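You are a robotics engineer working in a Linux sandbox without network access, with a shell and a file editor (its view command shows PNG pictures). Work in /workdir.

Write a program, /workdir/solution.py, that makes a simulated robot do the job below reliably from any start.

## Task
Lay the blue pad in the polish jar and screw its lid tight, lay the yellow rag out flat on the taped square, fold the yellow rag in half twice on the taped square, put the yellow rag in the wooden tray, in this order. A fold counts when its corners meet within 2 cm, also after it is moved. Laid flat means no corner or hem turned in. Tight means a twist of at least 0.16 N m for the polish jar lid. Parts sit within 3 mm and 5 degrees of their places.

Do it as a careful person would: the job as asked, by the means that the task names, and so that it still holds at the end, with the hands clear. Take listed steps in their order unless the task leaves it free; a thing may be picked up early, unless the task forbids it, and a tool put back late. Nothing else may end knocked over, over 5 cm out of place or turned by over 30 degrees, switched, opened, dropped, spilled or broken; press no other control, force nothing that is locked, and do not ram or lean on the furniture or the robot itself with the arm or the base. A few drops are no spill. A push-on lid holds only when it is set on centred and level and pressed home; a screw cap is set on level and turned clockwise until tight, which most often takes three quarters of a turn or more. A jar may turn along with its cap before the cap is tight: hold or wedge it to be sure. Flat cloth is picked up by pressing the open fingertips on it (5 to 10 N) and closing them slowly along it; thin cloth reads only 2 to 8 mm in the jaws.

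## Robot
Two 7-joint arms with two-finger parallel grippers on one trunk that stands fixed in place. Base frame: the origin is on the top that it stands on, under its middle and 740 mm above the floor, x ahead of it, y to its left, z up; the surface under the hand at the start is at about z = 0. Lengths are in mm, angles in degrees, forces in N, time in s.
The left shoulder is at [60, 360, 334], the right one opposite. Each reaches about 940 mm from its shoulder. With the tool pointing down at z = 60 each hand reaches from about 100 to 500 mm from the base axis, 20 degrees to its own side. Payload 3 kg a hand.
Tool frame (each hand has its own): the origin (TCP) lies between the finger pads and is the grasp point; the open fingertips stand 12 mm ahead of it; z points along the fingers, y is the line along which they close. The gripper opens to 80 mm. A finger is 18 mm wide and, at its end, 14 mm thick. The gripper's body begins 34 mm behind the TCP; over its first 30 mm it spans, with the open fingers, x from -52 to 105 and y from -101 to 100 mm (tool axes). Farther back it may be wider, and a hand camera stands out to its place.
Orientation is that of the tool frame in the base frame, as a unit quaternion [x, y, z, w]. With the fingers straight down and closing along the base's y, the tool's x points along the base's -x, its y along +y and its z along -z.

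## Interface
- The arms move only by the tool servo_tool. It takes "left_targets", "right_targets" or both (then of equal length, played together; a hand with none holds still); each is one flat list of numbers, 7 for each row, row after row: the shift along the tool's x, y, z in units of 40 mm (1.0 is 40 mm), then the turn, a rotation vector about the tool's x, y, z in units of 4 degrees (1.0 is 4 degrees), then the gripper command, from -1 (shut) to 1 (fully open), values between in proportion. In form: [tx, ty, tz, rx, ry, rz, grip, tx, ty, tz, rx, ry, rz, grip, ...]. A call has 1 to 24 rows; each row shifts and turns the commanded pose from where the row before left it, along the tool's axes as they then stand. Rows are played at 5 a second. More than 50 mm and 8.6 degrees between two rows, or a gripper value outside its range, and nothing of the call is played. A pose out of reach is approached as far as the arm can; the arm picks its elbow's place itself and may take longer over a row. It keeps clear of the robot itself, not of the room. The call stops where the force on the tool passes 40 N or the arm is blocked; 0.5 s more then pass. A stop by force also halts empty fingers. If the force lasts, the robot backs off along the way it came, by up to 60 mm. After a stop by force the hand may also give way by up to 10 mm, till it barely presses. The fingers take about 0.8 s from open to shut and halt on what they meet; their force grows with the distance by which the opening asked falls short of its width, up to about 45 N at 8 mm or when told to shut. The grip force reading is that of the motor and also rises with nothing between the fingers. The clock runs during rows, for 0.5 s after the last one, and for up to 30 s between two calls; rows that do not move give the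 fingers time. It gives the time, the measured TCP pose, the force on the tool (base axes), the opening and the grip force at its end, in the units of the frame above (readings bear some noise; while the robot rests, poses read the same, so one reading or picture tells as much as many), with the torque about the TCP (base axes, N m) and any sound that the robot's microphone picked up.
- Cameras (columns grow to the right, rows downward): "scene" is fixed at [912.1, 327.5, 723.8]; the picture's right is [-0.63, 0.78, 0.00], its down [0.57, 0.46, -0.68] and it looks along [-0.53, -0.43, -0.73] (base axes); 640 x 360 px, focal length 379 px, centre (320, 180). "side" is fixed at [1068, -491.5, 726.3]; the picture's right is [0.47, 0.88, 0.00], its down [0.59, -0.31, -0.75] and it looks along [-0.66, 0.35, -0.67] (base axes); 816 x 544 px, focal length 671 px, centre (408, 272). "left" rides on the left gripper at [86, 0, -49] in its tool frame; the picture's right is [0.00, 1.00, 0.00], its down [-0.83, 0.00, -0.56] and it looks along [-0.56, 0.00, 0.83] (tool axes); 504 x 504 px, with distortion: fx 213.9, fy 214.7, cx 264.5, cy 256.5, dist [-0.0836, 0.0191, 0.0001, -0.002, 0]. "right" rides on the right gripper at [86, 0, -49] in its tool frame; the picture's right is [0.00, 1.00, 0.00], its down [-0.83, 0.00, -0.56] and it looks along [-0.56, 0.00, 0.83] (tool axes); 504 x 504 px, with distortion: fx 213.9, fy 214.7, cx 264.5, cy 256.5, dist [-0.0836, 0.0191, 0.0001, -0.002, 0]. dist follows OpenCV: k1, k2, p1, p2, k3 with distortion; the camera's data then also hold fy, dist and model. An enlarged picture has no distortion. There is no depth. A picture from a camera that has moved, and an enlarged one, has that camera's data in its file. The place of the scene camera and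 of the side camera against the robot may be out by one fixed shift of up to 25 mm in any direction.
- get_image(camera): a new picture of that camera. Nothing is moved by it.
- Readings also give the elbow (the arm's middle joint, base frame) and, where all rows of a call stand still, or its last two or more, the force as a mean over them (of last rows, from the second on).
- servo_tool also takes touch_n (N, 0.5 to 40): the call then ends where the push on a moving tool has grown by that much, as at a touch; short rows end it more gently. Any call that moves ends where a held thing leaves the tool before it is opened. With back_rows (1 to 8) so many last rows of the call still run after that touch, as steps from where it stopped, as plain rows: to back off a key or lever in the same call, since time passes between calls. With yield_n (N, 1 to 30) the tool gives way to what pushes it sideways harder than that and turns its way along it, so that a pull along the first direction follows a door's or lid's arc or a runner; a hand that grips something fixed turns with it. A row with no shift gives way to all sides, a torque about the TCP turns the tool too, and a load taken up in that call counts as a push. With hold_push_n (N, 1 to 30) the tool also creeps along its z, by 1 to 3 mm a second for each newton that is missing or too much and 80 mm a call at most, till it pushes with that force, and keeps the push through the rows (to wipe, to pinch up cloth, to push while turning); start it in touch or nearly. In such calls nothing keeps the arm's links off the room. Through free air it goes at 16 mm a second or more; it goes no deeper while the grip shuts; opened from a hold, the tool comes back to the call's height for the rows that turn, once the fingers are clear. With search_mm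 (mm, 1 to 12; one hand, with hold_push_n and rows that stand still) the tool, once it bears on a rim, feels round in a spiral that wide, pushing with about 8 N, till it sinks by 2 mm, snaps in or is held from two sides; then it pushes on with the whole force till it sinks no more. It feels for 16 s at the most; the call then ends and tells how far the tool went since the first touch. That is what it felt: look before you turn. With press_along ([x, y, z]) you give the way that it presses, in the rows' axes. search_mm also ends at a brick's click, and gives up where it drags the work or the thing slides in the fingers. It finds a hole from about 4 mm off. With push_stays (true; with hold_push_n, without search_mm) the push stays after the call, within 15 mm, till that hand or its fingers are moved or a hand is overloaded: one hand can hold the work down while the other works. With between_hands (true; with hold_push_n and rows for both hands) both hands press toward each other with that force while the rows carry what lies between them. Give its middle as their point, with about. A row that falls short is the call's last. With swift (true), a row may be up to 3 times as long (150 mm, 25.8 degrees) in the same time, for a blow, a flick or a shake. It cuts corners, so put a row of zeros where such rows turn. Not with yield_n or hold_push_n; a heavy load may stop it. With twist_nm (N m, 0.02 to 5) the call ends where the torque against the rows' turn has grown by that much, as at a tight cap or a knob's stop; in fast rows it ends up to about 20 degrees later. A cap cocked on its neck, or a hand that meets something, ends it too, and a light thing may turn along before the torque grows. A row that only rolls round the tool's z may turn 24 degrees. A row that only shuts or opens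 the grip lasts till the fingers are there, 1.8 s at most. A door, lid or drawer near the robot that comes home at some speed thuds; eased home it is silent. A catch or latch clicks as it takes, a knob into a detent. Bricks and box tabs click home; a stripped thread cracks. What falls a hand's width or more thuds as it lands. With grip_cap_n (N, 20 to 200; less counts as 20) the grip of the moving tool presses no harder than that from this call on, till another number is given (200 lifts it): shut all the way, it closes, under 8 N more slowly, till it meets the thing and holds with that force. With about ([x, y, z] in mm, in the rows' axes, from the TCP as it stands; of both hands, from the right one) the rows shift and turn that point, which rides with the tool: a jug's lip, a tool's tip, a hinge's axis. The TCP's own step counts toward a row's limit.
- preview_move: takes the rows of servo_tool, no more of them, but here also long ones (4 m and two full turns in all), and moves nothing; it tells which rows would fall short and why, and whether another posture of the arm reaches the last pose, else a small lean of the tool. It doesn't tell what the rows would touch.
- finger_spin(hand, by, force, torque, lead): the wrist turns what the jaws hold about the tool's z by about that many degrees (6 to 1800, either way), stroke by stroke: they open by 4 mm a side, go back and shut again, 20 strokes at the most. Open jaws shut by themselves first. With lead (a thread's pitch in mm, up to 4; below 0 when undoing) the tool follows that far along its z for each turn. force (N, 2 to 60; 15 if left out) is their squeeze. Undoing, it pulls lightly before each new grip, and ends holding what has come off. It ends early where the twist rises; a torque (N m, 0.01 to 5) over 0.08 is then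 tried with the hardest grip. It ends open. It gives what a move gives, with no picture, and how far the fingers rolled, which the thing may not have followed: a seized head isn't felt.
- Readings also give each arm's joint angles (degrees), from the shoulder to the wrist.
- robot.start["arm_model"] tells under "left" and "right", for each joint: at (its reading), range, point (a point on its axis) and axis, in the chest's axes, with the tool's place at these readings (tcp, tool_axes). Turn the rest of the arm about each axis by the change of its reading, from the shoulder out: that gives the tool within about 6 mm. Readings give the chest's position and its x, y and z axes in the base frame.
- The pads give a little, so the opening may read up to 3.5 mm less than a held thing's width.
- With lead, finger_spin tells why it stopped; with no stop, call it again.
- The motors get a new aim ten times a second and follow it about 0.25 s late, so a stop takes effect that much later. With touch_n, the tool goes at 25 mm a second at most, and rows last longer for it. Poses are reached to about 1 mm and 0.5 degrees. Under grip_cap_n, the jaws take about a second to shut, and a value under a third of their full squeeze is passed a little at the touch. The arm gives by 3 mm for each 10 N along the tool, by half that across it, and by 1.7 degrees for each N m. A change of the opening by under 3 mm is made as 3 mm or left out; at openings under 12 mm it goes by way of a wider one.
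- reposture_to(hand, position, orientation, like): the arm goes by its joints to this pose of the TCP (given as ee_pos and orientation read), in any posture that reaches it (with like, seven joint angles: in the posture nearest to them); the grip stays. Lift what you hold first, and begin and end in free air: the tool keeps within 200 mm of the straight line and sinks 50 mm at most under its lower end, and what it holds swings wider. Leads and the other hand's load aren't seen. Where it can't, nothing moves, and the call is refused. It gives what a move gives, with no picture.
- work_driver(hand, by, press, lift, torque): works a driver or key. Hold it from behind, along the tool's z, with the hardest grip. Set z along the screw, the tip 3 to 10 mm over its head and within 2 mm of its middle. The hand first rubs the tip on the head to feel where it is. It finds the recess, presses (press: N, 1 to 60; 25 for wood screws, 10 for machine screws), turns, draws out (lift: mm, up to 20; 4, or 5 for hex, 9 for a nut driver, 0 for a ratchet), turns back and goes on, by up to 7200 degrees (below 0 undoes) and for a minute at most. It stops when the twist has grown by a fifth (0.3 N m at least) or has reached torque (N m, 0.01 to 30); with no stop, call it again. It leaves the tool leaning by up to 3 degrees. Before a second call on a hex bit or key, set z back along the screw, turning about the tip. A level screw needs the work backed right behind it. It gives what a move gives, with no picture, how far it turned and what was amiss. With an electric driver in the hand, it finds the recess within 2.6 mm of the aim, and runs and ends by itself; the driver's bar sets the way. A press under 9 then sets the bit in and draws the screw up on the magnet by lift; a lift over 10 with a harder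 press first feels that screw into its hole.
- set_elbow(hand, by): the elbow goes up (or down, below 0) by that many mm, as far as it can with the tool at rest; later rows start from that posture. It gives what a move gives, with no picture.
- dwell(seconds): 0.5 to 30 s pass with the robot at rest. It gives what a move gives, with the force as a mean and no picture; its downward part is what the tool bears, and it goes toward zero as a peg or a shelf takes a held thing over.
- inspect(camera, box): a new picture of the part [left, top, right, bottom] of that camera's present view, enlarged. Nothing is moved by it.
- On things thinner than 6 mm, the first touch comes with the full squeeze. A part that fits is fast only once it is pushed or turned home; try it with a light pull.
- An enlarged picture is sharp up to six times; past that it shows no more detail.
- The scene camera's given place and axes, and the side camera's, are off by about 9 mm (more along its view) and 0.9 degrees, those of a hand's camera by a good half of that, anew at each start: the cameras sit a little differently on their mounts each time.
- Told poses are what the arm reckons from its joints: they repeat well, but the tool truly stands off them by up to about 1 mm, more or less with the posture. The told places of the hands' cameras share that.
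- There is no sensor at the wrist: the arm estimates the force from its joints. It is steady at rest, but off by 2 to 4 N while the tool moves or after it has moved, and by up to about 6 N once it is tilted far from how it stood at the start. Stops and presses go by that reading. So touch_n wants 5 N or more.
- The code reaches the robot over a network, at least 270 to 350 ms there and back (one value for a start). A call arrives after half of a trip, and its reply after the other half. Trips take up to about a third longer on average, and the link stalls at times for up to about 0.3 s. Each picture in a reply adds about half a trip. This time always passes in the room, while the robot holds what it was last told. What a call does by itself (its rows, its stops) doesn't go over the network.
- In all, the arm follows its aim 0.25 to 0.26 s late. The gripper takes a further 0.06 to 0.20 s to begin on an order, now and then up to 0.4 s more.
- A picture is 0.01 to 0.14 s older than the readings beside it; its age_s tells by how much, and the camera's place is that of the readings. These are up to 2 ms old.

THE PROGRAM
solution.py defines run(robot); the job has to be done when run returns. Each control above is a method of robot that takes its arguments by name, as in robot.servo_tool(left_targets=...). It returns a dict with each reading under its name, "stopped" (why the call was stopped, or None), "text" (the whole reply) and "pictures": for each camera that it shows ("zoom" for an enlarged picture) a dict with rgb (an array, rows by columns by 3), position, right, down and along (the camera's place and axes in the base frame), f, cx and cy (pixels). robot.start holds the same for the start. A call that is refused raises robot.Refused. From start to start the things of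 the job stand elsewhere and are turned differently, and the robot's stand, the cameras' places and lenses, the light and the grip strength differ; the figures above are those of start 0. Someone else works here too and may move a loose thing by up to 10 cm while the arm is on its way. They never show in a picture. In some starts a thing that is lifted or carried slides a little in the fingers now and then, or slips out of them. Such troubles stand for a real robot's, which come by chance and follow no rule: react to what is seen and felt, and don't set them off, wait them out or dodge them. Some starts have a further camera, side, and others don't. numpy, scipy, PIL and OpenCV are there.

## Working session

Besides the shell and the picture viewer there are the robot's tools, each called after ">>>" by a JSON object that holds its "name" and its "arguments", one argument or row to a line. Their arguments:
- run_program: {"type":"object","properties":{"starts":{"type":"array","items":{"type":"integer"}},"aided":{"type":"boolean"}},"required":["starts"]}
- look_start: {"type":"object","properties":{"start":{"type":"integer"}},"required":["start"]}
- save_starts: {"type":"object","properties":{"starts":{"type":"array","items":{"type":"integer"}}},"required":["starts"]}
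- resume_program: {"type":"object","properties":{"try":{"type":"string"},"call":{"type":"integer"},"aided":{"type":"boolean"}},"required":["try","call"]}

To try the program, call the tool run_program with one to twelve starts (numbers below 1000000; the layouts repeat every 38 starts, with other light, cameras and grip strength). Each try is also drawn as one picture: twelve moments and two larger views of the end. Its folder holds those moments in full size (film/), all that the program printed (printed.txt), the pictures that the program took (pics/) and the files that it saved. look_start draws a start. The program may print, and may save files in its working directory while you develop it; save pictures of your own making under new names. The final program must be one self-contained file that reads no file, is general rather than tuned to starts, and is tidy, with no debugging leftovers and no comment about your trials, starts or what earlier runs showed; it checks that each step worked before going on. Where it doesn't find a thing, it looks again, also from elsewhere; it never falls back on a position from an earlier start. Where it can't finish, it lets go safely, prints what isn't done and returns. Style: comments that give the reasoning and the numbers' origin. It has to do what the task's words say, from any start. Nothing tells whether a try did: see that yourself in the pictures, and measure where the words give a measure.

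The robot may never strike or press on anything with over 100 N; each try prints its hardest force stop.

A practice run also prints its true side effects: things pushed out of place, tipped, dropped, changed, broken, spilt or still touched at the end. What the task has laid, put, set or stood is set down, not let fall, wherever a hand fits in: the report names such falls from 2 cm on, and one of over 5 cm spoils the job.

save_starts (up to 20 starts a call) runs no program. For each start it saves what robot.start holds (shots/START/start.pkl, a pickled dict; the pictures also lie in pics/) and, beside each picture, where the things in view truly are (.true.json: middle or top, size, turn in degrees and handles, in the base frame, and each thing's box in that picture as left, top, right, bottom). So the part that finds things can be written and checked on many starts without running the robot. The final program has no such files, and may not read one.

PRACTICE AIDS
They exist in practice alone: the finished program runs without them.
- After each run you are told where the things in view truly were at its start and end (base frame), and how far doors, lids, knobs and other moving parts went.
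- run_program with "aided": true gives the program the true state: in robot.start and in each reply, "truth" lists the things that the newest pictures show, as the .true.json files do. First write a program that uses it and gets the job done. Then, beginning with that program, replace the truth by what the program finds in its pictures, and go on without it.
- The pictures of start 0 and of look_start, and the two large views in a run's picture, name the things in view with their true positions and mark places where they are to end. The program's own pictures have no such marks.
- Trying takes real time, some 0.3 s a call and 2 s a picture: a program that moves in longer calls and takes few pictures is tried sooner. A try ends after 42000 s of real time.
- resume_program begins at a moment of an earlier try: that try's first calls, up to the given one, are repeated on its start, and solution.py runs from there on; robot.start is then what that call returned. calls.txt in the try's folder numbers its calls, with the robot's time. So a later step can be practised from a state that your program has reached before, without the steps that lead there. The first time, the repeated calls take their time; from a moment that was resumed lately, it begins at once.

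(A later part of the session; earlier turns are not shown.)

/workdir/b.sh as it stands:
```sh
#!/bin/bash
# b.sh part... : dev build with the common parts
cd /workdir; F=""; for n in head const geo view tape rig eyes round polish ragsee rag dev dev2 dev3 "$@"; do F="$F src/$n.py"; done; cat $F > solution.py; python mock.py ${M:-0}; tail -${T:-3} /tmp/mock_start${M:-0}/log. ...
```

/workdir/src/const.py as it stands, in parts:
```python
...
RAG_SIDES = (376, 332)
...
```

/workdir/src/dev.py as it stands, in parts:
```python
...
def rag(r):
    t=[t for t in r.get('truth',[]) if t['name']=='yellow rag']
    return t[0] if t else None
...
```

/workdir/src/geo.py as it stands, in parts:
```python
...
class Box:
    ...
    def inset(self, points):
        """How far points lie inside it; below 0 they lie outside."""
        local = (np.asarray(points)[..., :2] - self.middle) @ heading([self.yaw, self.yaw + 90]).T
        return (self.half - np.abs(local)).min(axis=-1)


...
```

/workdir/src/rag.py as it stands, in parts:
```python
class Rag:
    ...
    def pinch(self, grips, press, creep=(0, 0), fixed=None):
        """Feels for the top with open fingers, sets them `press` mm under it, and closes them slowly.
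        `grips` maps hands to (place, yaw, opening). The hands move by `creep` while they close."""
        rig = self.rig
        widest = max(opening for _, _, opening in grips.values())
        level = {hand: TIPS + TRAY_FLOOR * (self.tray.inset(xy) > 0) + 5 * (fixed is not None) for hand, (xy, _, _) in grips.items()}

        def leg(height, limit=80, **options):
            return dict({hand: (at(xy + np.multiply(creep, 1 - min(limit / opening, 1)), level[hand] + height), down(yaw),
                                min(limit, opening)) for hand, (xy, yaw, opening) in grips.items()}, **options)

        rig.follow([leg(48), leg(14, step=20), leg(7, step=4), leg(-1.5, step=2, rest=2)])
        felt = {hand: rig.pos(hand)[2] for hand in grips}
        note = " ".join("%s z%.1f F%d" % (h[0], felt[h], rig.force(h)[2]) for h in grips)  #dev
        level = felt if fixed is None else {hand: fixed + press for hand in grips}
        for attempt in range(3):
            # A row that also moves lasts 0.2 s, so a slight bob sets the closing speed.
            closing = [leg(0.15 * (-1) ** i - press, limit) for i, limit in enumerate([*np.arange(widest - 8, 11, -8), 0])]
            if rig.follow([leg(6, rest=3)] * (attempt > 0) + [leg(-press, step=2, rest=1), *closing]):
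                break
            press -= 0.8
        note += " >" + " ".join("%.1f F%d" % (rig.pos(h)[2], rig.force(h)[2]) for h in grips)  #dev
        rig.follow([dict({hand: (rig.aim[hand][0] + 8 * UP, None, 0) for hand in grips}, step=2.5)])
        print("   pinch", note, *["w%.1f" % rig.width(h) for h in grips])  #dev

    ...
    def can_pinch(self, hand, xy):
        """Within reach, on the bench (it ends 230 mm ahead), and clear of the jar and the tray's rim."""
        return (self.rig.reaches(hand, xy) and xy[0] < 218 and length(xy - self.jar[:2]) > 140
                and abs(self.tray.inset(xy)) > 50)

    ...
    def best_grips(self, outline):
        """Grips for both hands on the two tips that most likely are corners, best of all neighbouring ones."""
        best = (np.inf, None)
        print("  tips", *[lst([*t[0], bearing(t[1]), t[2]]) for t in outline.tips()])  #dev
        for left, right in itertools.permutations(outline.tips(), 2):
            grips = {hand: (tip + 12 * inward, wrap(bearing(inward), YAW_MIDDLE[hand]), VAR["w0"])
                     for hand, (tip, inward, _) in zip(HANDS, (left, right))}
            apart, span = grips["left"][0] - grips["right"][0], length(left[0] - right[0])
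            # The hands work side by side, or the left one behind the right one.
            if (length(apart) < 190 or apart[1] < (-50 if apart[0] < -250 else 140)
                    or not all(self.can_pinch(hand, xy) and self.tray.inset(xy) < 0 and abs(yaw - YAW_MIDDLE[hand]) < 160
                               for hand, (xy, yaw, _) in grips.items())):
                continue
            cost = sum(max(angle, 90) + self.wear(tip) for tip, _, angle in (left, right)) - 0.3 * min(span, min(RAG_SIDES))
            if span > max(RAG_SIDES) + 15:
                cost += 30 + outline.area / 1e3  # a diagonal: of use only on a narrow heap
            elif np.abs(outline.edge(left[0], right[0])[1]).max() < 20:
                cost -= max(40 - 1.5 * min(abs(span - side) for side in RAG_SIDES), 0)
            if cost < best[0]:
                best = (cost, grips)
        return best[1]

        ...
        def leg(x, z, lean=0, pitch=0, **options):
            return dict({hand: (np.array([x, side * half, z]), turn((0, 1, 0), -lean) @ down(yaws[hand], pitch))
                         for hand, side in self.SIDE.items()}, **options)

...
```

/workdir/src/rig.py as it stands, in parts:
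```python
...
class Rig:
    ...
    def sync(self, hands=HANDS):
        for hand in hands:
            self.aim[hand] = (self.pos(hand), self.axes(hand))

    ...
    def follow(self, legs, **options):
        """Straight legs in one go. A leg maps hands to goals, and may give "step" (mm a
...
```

```bash
cd /workdir && python - <<'E'
s=open('src/rag.py').read()
s=s.replace("abs(self.tray.inset(xy)) > 50","abs(self.tray.inset(xy)) > 38")
s=s.replace('''        rig.follow([leg(48), leg(14, step=20), leg(7, step=4), leg(-1.5, step=2, rest=2)])
''','''        rig.follow([leg(48), leg(14, step=20), leg(6, step=4)])
        rig.follow([leg(6, rest=6)], hold_push_n=8)
        rig.sync(grips)
''')
open('src/rag.py','w').write(s)
E
T=32 ./b.sh m29 | cut -c1-110
```

```text
mock ok 107 calls 247 s
VAR w0=56 p0=-0.5 slack=2 w1=54 p1=1 p2=1.5 roll=0 d1=0 d2=60 tries=30 tmax=620 cycle=1 zt=80 zm=62 v=18
SEEN t11 [332,364,332,364] s1 A121.7 | H far[0,-5] near[0,-5] top 62
  tips [-166,182,-45,94] [166,181,-136,98] [165,-182,133,99] [-165,-182,47,99]
  grips [-157,-173,47] [157,-173,133]
   pinch l z18.0 F0 r z18.0 F0 >18.3 F0 18.3 F0 w3.0 w3.0
  taut 424 F0 w3.0 3.0 > 3.0 3.0
  shake right [-141,-156]
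   pinch r z18.0 F0 >17.1 F0 w3.0
  trail w3.0
   pinch l z18.0 F0 r z18.0 F0 >16.8 F0 16.9 F0 w3.0 w3.0
   pinch l z18.0 F0 >16.3 F0 w3.0
  G w3.0 3.0 f0 n0 sk0
   pinch r z23.0 F0 >14.4 F0 w3.0
   towed H far[0,-5] near[0,-5] top 62
SEEN t164 [325,96,325,96] s0 A31.6 | H far[0,-5] near[0,-5] top 62
SEEN t172 [328,360,328,360] s1 A118.7 | H far[0,-5] near[0,-5] top 62
  tips [-164,179,-41,100] [164,179,-138,100] [-164,-177,42,101] [162,-179,132,101]
  grips [-155,-169,42] [154,-170,132]
   pinch l z18.0 F0 r z18.0 F0 >18.3 F0 18.4 F0 w3.0 w3.0
  taut 424 F0 w3.0 3.0 > 3.0 3.0
SEEN t212 [332,364,332,364] s1 A121.7 | H far[0,-5] near[0,-5] top 62
  tips [-166,182,-45,94] [166,182,-135,94] [165,-182,133,99] [-166,-181,44,99]
  grips [158,174,-135] [157,-173,133]
   pinch l z18.0 F0 r z18.0 F0 >18.3 F0 18.4 F0 w3.0 w3.0
  taut 424 F0 w3.0 3.0 > 3.0 3.0
the rag would not lie as it should
END
```

```bash
cd /workdir && python - <<'E'
s=open('src/rag.py').read()
s=s.replace('''            if span > max(RAG_SIDES) + 15:''','''            cost += 15 * (apart[1] < 140)
            if span > max(RAG_SIDES) + 15:''')
open('src/rag.py','w').write(s)
E
T=1 ./b.sh m29
```

```text
mock ok 107 calls 244 s
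END
```

>>> {"name": "run_program", "arguments": {
  "starts": [38,39,40,41,42,45,46,47,49,51,64,70],
  "aided": true
}}

```text
start 38: the program ran to its end; ended at 624 s after 207 calls; force stops 3, the hardest at 40 N; side effects: none; picture: runs/038_start38/film.png
truly, at the start (base frame, mm): polish jar middle [467.0, 188.0, 38.0], turned 161.0 degrees; blue polish pad middle [542.0, 163.0, 20.0], turned 161.0 degrees; polish jar lid middle [649.0, 168.0, 16.0], turned 90.0 degrees; yellow rag middle [472.0, -135.0, 19.0], its own corners [[579.0, -167.0, 1.0], [546.0, -86.0, 1.0], [496.0, -42.0, 24.0], [334.0, -226.0, 2.0]], 29% lying open; taped square top [480.0, -140.0, 0.0], turned 90.0 degrees; wooden tray top [545.0, -499.0, 6.0], turned 83.0 degrees; polish board middle [542.0, 163.0, 6.0], turned 161.0 degrees; wooden tray middle [545.0, -499.0, 20.0], turned 83.0 degrees
truly, at the end (base frame, mm): polish jar middle [467.0, 188.0, 38.0], turned 161.0 degrees; blue polish pad middle [542.0, 163.0, 20.0], turned 161.0 degrees; polish jar lid middle [649.0, 168.0, 16.0], turned 90.0 degrees; yellow rag middle [427.0, -104.0, 7.0], its own corners [[500.0, 32.0, 1.0], [369.0, -14.0, 6.0], [310.0, -316.0, 13.0], [616.0, -217.0, 2.0]], 67% lying open; taped square top [480.0, -140.0, 0.0], turned 90.0 degrees; wooden tray top [545.0, -499.0, 6.0], turned 83.0 degrees; polish board middle [542.0, 163.0, 6.0], turned 161.0 degrees; wooden tray middle [545.0, -499.0, 20.0], turned 83.0 degrees

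start 39: the program ran to its end; ended at 648 s after 212 calls; force stops 3, the hardest at 40 N; side effects: none; picture: runs/038_start39/film.png
truly, at the start (base frame, mm): polish jar middle [427.0, 193.0, 38.0], turned 164.0 degrees; blue polish pad middle [635.0, 179.0, 15.0], turned 50.0 degrees; polish jar lid middle [605.0, 108.0, 15.0], turned 114.0 degrees; yellow rag middle [472.0, -135.0, 19.0], its own corners [[579.0, -167.0, 1.0], [546.0, -86.0, 1.0], [496.0, -42.0, 24.0], [334.0, -226.0, 2.0]], 29% lying open; taped square top [480.0, -140.0, 0.0], turned 90.0 degrees; wooden tray top [479.0, -508.0, 6.0], turned 102.0 degrees; polish board middle [504.0, 171.0, 6.0], turned 164.0 degrees; wooden tray middle [479.0, -508.0, 20.0], turned 102.0 degrees
truly, at the end (base frame, mm): polish jar middle [427.0, 193.0, 38.0], turned 164.0 degrees; blue polish pad middle [635.0, 179.0, 15.0], turned 50.0 degrees; polish jar lid middle [605.0, 108.0, 15.0], turned 114.0 degrees; yellow rag middle [428.0, -189.0, 3.0], its own corners [[527.0, -374.0, 37.0], [405.0, -318.0, 4.0], [378.0, 6.0, 15.0], [610.0, -40.0, 1.0]], 78% lying open; taped square top [480.0, -140.0, 0.0], turned 90.0 degrees; wooden tray top [479.0, -508.0, 6.0], turned 102.0 degrees; polish board middle [504.0, 171.0, 6.0], turned 164.0 degrees; wooden tray middle [479.0, -508.0, 20.0], turned 102.0 degrees

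start 40: the program ran to its end; ended at 635 s after 220 calls; force stops 6, the hardest at 40 N; side effects: buffing rag is still touched; picture: runs/038_start40/film.png
truly, at the start (base frame, mm): polish jar middle [461.0, 175.0, 38.0], turned 174.0 degrees; blue polish pad middle [541.0, 166.0, 20.0], turned 174.0 degrees; polish jar lid middle [622.0, 178.0, 19.0], turned -51.0 degrees; yellow rag middle [472.0, -135.0, 19.0], its own corners [[579.0, -167.0, 1.0], [546.0, -86.0, 1.0], [496.0, -42.0, 24.0], [334.0, -226.0, 2.0]], 29% lying open; taped square top [480.0, -140.0, 0.0], turned 90.0 degrees; wooden tray top [473.0, -491.0, 6.0], turned 90.0 degrees; polish board middle [541.0, 166.0, 6.0], turned 174.0 degrees; wooden tray middle [473.0, -491.0, 20.0], turned 90.0 degrees
truly, at the end (base frame, mm): polish jar middle [461.0, 175.0, 38.0], turned 174.0 degrees; blue polish pad middle [541.0, 166.0, 20.0], turned 174.0 degrees; polish jar lid middle [630.0, 168.0, 19.0], turned -56.0 degrees; yellow rag middle [297.0, -322.0, 43.0], its own corners [[396.0, -374.0, 11.0], [218.0, -187.0, 10.0], [358.0, -406.0, 55.0], [305.0, -304.0, 29.0]], 23% lying open; taped square top [480.0, -140.0, 0.0], turned 90.0 degrees; wooden tray top [472.0, -496.0, 6.0], turned 90.0 degrees; wooden tray middle [472.0, -496.0, 20.0], turned 90.0 degrees

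start 41: the program ran to its end; ended at 642 s after 214 calls; force stops 6, the hardest at 40 N; side effects: none; picture: runs/038_start41/film.png
truly, at the start (base frame, mm): polish jar middle [451.0, 167.0, 38.0], turned 174.0 degrees; blue polish pad middle [530.0, 159.0, 20.0], turned 174.0 degrees; polish jar lid middle [632.0, 188.0, 16.0], turned -35.0 degrees; yellow rag middle [472.0, -135.0, 19.0], its own corners [[579.0, -167.0, 1.0], [546.0, -86.0, 1.0], [496.0, -42.0, 24.0], [334.0, -226.0, 2.0]], 29% lying open; taped square top [480.0, -140.0, 0.0], turned 90.0 degrees; wooden tray top [524.0, -503.0, 6.0], turned 92.0 degrees; polish board middle [530.0, 159.0, 6.0], turned 174.0 degrees; wooden tray middle [524.0, -503.0, 20.0], turned 92.0 degrees
truly, at the end (base frame, mm): polish jar middle [451.0, 167.0, 38.0], turned 174.0 degrees; blue polish pad middle [530.0, 159.0, 20.0], turned 174.0 degrees; polish jar lid middle [632.0, 188.0, 16.0], turned -35.0 degrees; yellow rag middle [343.0, -99.0, 5.0], its own corners [[597.0, -97.0, 2.0], [373.0, -264.0, 11.0], [179.0, -107.0, 7.0], [240.0, -206.0, 1.0]], 50% lying open; taped square top [480.0, -140.0, 0.0], turned 90.0 degrees; wooden tray top [524.0, -503.0, 6.0], turned 92.0 degrees; polish board middle [530.0, 159.0, 6.0], turned 174.0 degrees

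start 42: the program ran to its end; ended at 643 s after 221 calls; force stops 14, the hardest at 56 N; side effects: rag tray was pushed out of place; picture: runs/038_start42/film.png
truly, at the start (base frame, mm): polish jar middle [424.0, 187.0, 38.0], turned 173.0 degrees; blue polish pad middle [504.0, 177.0, 20.0], turned 173.0 degrees; polish jar lid middle [605.0, 199.0, 17.0], turned -16.0 degrees; yellow rag middle [472.0, -135.0, 19.0], its own corners [[579.0, -167.0, 1.0], [546.0, -86.0, 1.0], [496.0, -42.0, 24.0], [334.0, -226.0, 2.0]], 29% lying open; taped square top [480.0, -140.0, 0.0], turned 90.0 degrees; wooden tray top [534.0, -507.0, 6.0], turned 85.0 degrees; polish board middle [504.0, 177.0, 6.0], turned 173.0 degrees; wooden tray middle [534.0, -507.0, 20.0], turned 85.0 degrees
truly, at the end (base frame, mm): polish jar middle [424.0, 187.0, 38.0], turned 173.0 degrees; blue polish pad middle [504.0, 177.0, 20.0], turned 173.0 degrees; polish jar lid middle [605.0, 199.0, 17.0], turned -16.0 degrees; yellow rag middle [459.0, -117.0, 3.0], its own corners [[398.0, -269.0, 5.0], [335.0, 49.0, 1.0], [625.0, 58.0, 1.0], [638.0, -272.0, 14.0]], 82% lying open; taped square top [480.0, -140.0, 0.0], turned 90.0 degrees; wooden tray top [343.0, -445.0, 6.0], turned 44.0 degrees; wooden tray middle [343.0, -445.0, 20.0], turned 44.0 degrees; polish board middle [504.0, 177.0, 6.0], turned 173.0 degrees

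start 45: the program ran to its end; ended at 630 s after 210 calls; force stops 6, the hardest at 40 N; side effects: none; picture: runs/038_start45/film.png
truly, at the start (base frame, mm): polish jar middle [433.0, 179.0, 38.0], turned 180.0 degrees; blue polish pad middle [513.0, 178.0, 20.0], turned 180.0 degrees; polish jar lid middle [633.0, 178.0, 18.0], turned -163.0 degrees; yellow rag middle [472.0, -135.0, 19.0], its own corners [[579.0, -167.0, 1.0], [546.0, -86.0, 1.0], [496.0, -42.0, 24.0], [334.0, -226.0, 2.0]], 29% lying open; taped square top [480.0, -140.0, 0.0], turned 90.0 degrees; wooden tray top [570.0, -493.0, 6.0], turned 87.0 degrees; polish board middle [513.0, 178.0, 6.0], turned 180.0 degrees; wooden tray middle [570.0, -493.0, 20.0], turned 87.0 degrees
truly, at the end (base frame, mm): polish jar middle [433.0, 179.0, 38.0], turned 180.0 degrees; blue polish pad middle [513.0, 178.0, 20.0], turned 180.0 degrees; polish jar lid middle [633.0, 178.0, 18.0], turned -163.0 degrees; yellow rag middle [452.0, -99.0, 5.0], its own corners [[657.0, -212.0, 11.0], [604.0, -20.0, 1.0], [325.0, -21.0, 2.0], [363.0, -263.0, 7.0]], 66% lying open; taped square top [480.0, -140.0, 0.0], turned 90.0 degrees; wooden tray top [569.0, -501.0, 6.0], turned 88.0 degrees; polish board middle [513.0, 178.0, 6.0], turned 180.0 degrees; wooden tray middle [569.0, -501.0, 20.0], turned 88.0 degrees

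start 46: the program ran to its end; ended at 655 s after 215 calls; force stops 4, the hardest at 40 N; side effects: none; picture: runs/038_start46/film.png
truly, at the start (base frame, mm): polish jar middle [427.0, 191.0, 38.0], turned 173.0 degrees; blue polish pad middle [506.0, 181.0, 20.0], turned 173.0 degrees; polish jar lid middle [618.0, 124.0, 14.0], turned 142.0 degrees; yellow rag middle [472.0, -135.0, 19.0], its own corners [[579.0, -167.0, 1.0], [546.0, -86.0, 1.0], [496.0, -42.0, 24.0], [334.0, -226.0, 2.0]], 29% lying open; taped square top [480.0, -140.0, 0.0], turned 90.0 degrees; wooden tray top [561.0, -490.0, 6.0], turned 86.0 degrees; polish board middle [506.0, 181.0, 6.0], turned 173.0 degrees; wooden tray middle [561.0, -490.0, 20.0], turned 86.0 degrees
truly, at the end (base frame, mm): polish jar middle [427.0, 191.0, 38.0], turned 173.0 degrees; blue polish pad middle [506.0, 181.0, 20.0], turned 173.0 degrees; polish jar lid middle [618.0, 124.0, 14.0], turned 142.0 degrees; yellow rag middle [370.0, -161.0, 5.0], its own corners [[582.0, -139.0, 4.0], [380.0, -400.0, 15.0], [447.0, -171.0, 3.0], [274.0, 70.0, 1.0]], 68% lying open; taped square top [480.0, -140.0, 0.0], turned 90.0 degrees; wooden tray top [561.0, -495.0, 6.0], turned 86.0 degrees; polish board middle [506.0, 181.0, 6.0], turned 173.0 degrees; wooden tray middle [561.0, -495.0, 20.0], turned 86.0 degrees

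start 47: the program ran to its end; ended at 637 s after 220 calls; force stops 4, the hardest at 40 N; side effects: none; picture: runs/038_start47/film.png
truly, at the start (base frame, mm): polish jar middle [483.0, 136.0, 38.0], turned 166.0 degrees; blue polish pad middle [561.0, 116.0, 20.0], turned 166.0 degrees; polish jar lid middle [617.0, 62.0, 19.0], turned -118.0 degrees; yellow rag middle [472.0, -185.0, 19.0], its own corners [[579.0, -217.0, 1.0], [546.0, -136.0, 1.0], [496.0, -92.0, 24.0], [334.0, -276.0, 2.0]], 29% lying open; taped square top [480.0, -190.0, 0.0], turned 90.0 degrees; wooden tray top [489.0, -533.0, 6.0], turned 89.0 degrees; polish board middle [561.0, 116.0, 6.0], turned 166.0 degrees; wooden tray middle [489.0, -533.0, 20.0], turned 89.0 degrees
truly, at the end (base frame, mm): polish jar middle [483.0, 136.0, 38.0], turned 166.0 degrees; blue polish pad middle [561.0, 117.0, 20.0], turned 166.0 degrees; polish jar lid middle [617.0, 54.0, 17.0], turned -118.0 degrees; yellow rag middle [408.0, -186.0, 7.0], its own corners [[345.0, -29.0, 2.0], [544.0, -25.0, 19.0], [517.0, -233.0, 1.0], [325.0, -350.0, 12.0]], 56% lying open; taped square top [480.0, -190.0, 0.0], turned 90.0 degrees; wooden tray top [489.0, -536.0, 6.0], turned 89.0 degrees; wooden tray middle [489.0, -536.0, 20.0], turned 89.0 degrees; polish board middle [561.0, 117.0, 6.0], turned 166.0 degrees

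start 49: the program ran to its end; ended at 662 s after 216 calls; force stops 6, the hardest at 40 N; side effects: none; picture: runs/038_start49/film.png
truly, at the start (base frame, mm): polish jar middle [447.0, 170.0, 38.0], turned 173.0 degrees; blue polish pad middle [527.0, 161.0, 20.0], turned 173.0 degrees; polish jar lid middle [599.0, 118.0, 19.0], turned 31.0 degrees; yellow rag middle [422.0, -135.0, 19.0], its own corners [[529.0, -167.0, 1.0], [496.0, -86.0, 1.0], [446.0, -42.0, 24.0], [284.0, -226.0, 2.0]], 29% lying open; taped square top [430.0, -140.0, 0.0], turned 90.0 degrees; wooden tray top [515.0, -494.0, 6.0], turned 86.0 degrees; polish board middle [527.0, 161.0, 6.0], turned 173.0 degrees; wooden tray middle [515.0, -494.0, 20.0], turned 86.0 degrees
truly, at the end (base frame, mm): polish jar middle [447.0, 170.0, 38.0], turned 173.0 degrees; blue polish pad middle [527.0, 161.0, 20.0], turned 173.0 degrees; polish jar lid middle [599.0, 118.0, 19.0], turned 31.0 degrees; yellow rag middle [390.0, -112.0, 3.0], its own corners [[610.0, -199.0, 3.0], [515.0, 52.0, 16.0], [296.0, -45.0, 2.0], [304.0, -318.0, 32.0]], 77% lying open; taped square top [430.0, -140.0, 0.0], turned 90.0 degrees; wooden tray top [515.0, -494.0, 6.0], turned 86.0 degrees; polish board middle [527.0, 161.0, 6.0], turned 173.0 degrees; wooden tray middle [515.0, -494.0, 20.0], turned 86.0 degrees

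start 51: the program ran to its end; ended at 636 s after 218 calls; force stops 11, the hardest at 40 N; side effects: none; picture: runs/038_start51/film.png
truly, at the start (base frame, mm): polish jar middle [629.0, 94.0, 33.0], turned 82.0 degrees; blue polish pad middle [534.0, 183.0, 20.0], turned 163.0 degrees; polish jar lid middle [662.0, 181.0, 14.0], turned -101.0 degrees; yellow rag middle [472.0, -135.0, 19.0], its own corners [[579.0, -167.0, 1.0], [546.0, -86.0, 1.0], [496.0, -42.0, 24.0], [334.0, -226.0, 2.0]], 29% lying open; taped square top [480.0, -140.0, 0.0], turned 90.0 degrees; wooden tray top [498.0, -505.0, 6.0], turned 80.0 degrees; polish board middle [534.0, 183.0, 6.0], turned 163.0 degrees; wooden tray middle [498.0, -505.0, 20.0], turned 80.0 degrees
truly, at the end (base frame, mm): polish jar middle [627.0, 107.0, 33.0], turned 81.0 degrees; blue polish pad middle [534.0, 189.0, 20.0], turned 166.0 degrees; polish jar lid middle [662.0, 188.0, 14.0], turned -111.0 degrees; yellow rag middle [402.0, -121.0, 9.0], its own corners [[440.0, -231.0, 1.0], [618.0, -203.0, 1.0], [462.0, -168.0, 1.0], [177.0, -56.0, 7.0]], 47% lying open; taped square top [480.0, -140.0, 0.0], turned 90.0 degrees; wooden tray top [491.0, -488.0, 6.0], turned 77.0 degrees; polish board middle [534.0, 190.0, 6.0], turned 166.0 degrees

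start 64: the program ran to its end; ended at 648 s after 211 calls; force stops 7, the hardest at 40 N; side effects: none; picture: runs/038_start64/film.png
truly, at the start (base frame, mm): polish jar middle [460.0, 150.0, 38.0], turned -180.0 degrees; blue polish pad middle [606.0, 103.0, 17.0], turned -132.0 degrees; polish jar lid middle [646.0, 195.0, 15.0], turned 137.0 degrees; yellow rag middle [472.0, -135.0, 19.0], its own corners [[579.0, -167.0, 1.0], [546.0, -86.0, 1.0], [496.0, -42.0, 24.0], [334.0, -226.0, 2.0]], 29% lying open; taped square top [480.0, -140.0, 0.0], turned 90.0 degrees; wooden tray top [504.0, -506.0, 6.0], turned 93.0 degrees; polish board middle [540.0, 150.0, 6.0], turned -180.0 degrees; wooden tray middle [504.0, -506.0, 20.0], turned 93.0 degrees
truly, at the end (base frame, mm): polish jar middle [460.0, 151.0, 38.0], turned -180.0 degrees; blue polish pad middle [569.0, 103.0, 16.0], turned -109.0 degrees; polish jar lid middle [645.0, 196.0, 15.0], turned 136.0 degrees; yellow rag middle [474.0, -149.0, 1.0], its own corners [[647.0, -325.0, 1.0], [312.0, -341.0, 1.0], [301.0, 32.0, 7.0], [636.0, 45.0, 1.0]], 100% lying open; taped square top [480.0, -140.0, 0.0], turned 90.0 degrees; wooden tray top [504.0, -506.0, 6.0], turned 93.0 degrees; polish board middle [540.0, 151.0, 6.0], turned -180.0 degrees; wooden tray middle [504.0, -506.0, 20.0], turned 93.0 degrees

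start 70: the program ran to its end; ended at 677 s after 236 calls; force stops 3, the hardest at 40 N; side effects: none; picture: runs/038_start70/film.png
truly, at the start (base frame, mm): polish jar middle [495.0, 133.0, 38.0], turned 177.0 degrees; blue polish pad middle [575.0, 128.0, 20.0], turned 177.0 degrees; polish jar lid middle [652.0, 77.0, 17.0], turned -32.0 degrees; yellow rag middle [472.0, -185.0, 19.0], its own corners [[579.0, -217.0, 1.0], [546.0, -136.0, 1.0], [496.0, -92.0, 24.0], [334.0, -276.0, 2.0]], 29% lying open; taped square top [480.0, -190.0, 0.0], turned 90.0 degrees; wooden tray top [515.0, -547.0, 6.0], turned 83.0 degrees; wooden tray middle [515.0, -547.0, 20.0], turned 83.0 degrees; polish board middle [575.0, 128.0, 6.0], turned 177.0 degrees
truly, at the end (base frame, mm): polish jar middle [495.0, 133.0, 38.0], turned 177.0 degrees; blue polish pad middle [575.0, 128.0, 20.0], turned 177.0 degrees; polish jar lid middle [652.0, 77.0, 17.0], turned -32.0 degrees; yellow rag middle [331.0, -73.0, 7.0], its own corners [[479.0, -167.0, 7.0], [254.0, -158.0, 36.0], [294.0, -226.0, 7.0], [512.0, 14.0, 5.0]], 46% lying open; taped square top [480.0, -190.0, 0.0], turned 90.0 degrees; wooden tray top [513.0, -554.0, 6.0], turned 84.0 degrees; wooden tray middle [513.0, -554.0, 20.0], turned 84.0 degrees; polish board middle [575.0, 128.0, 6.0], turned 177.0 degrees
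```

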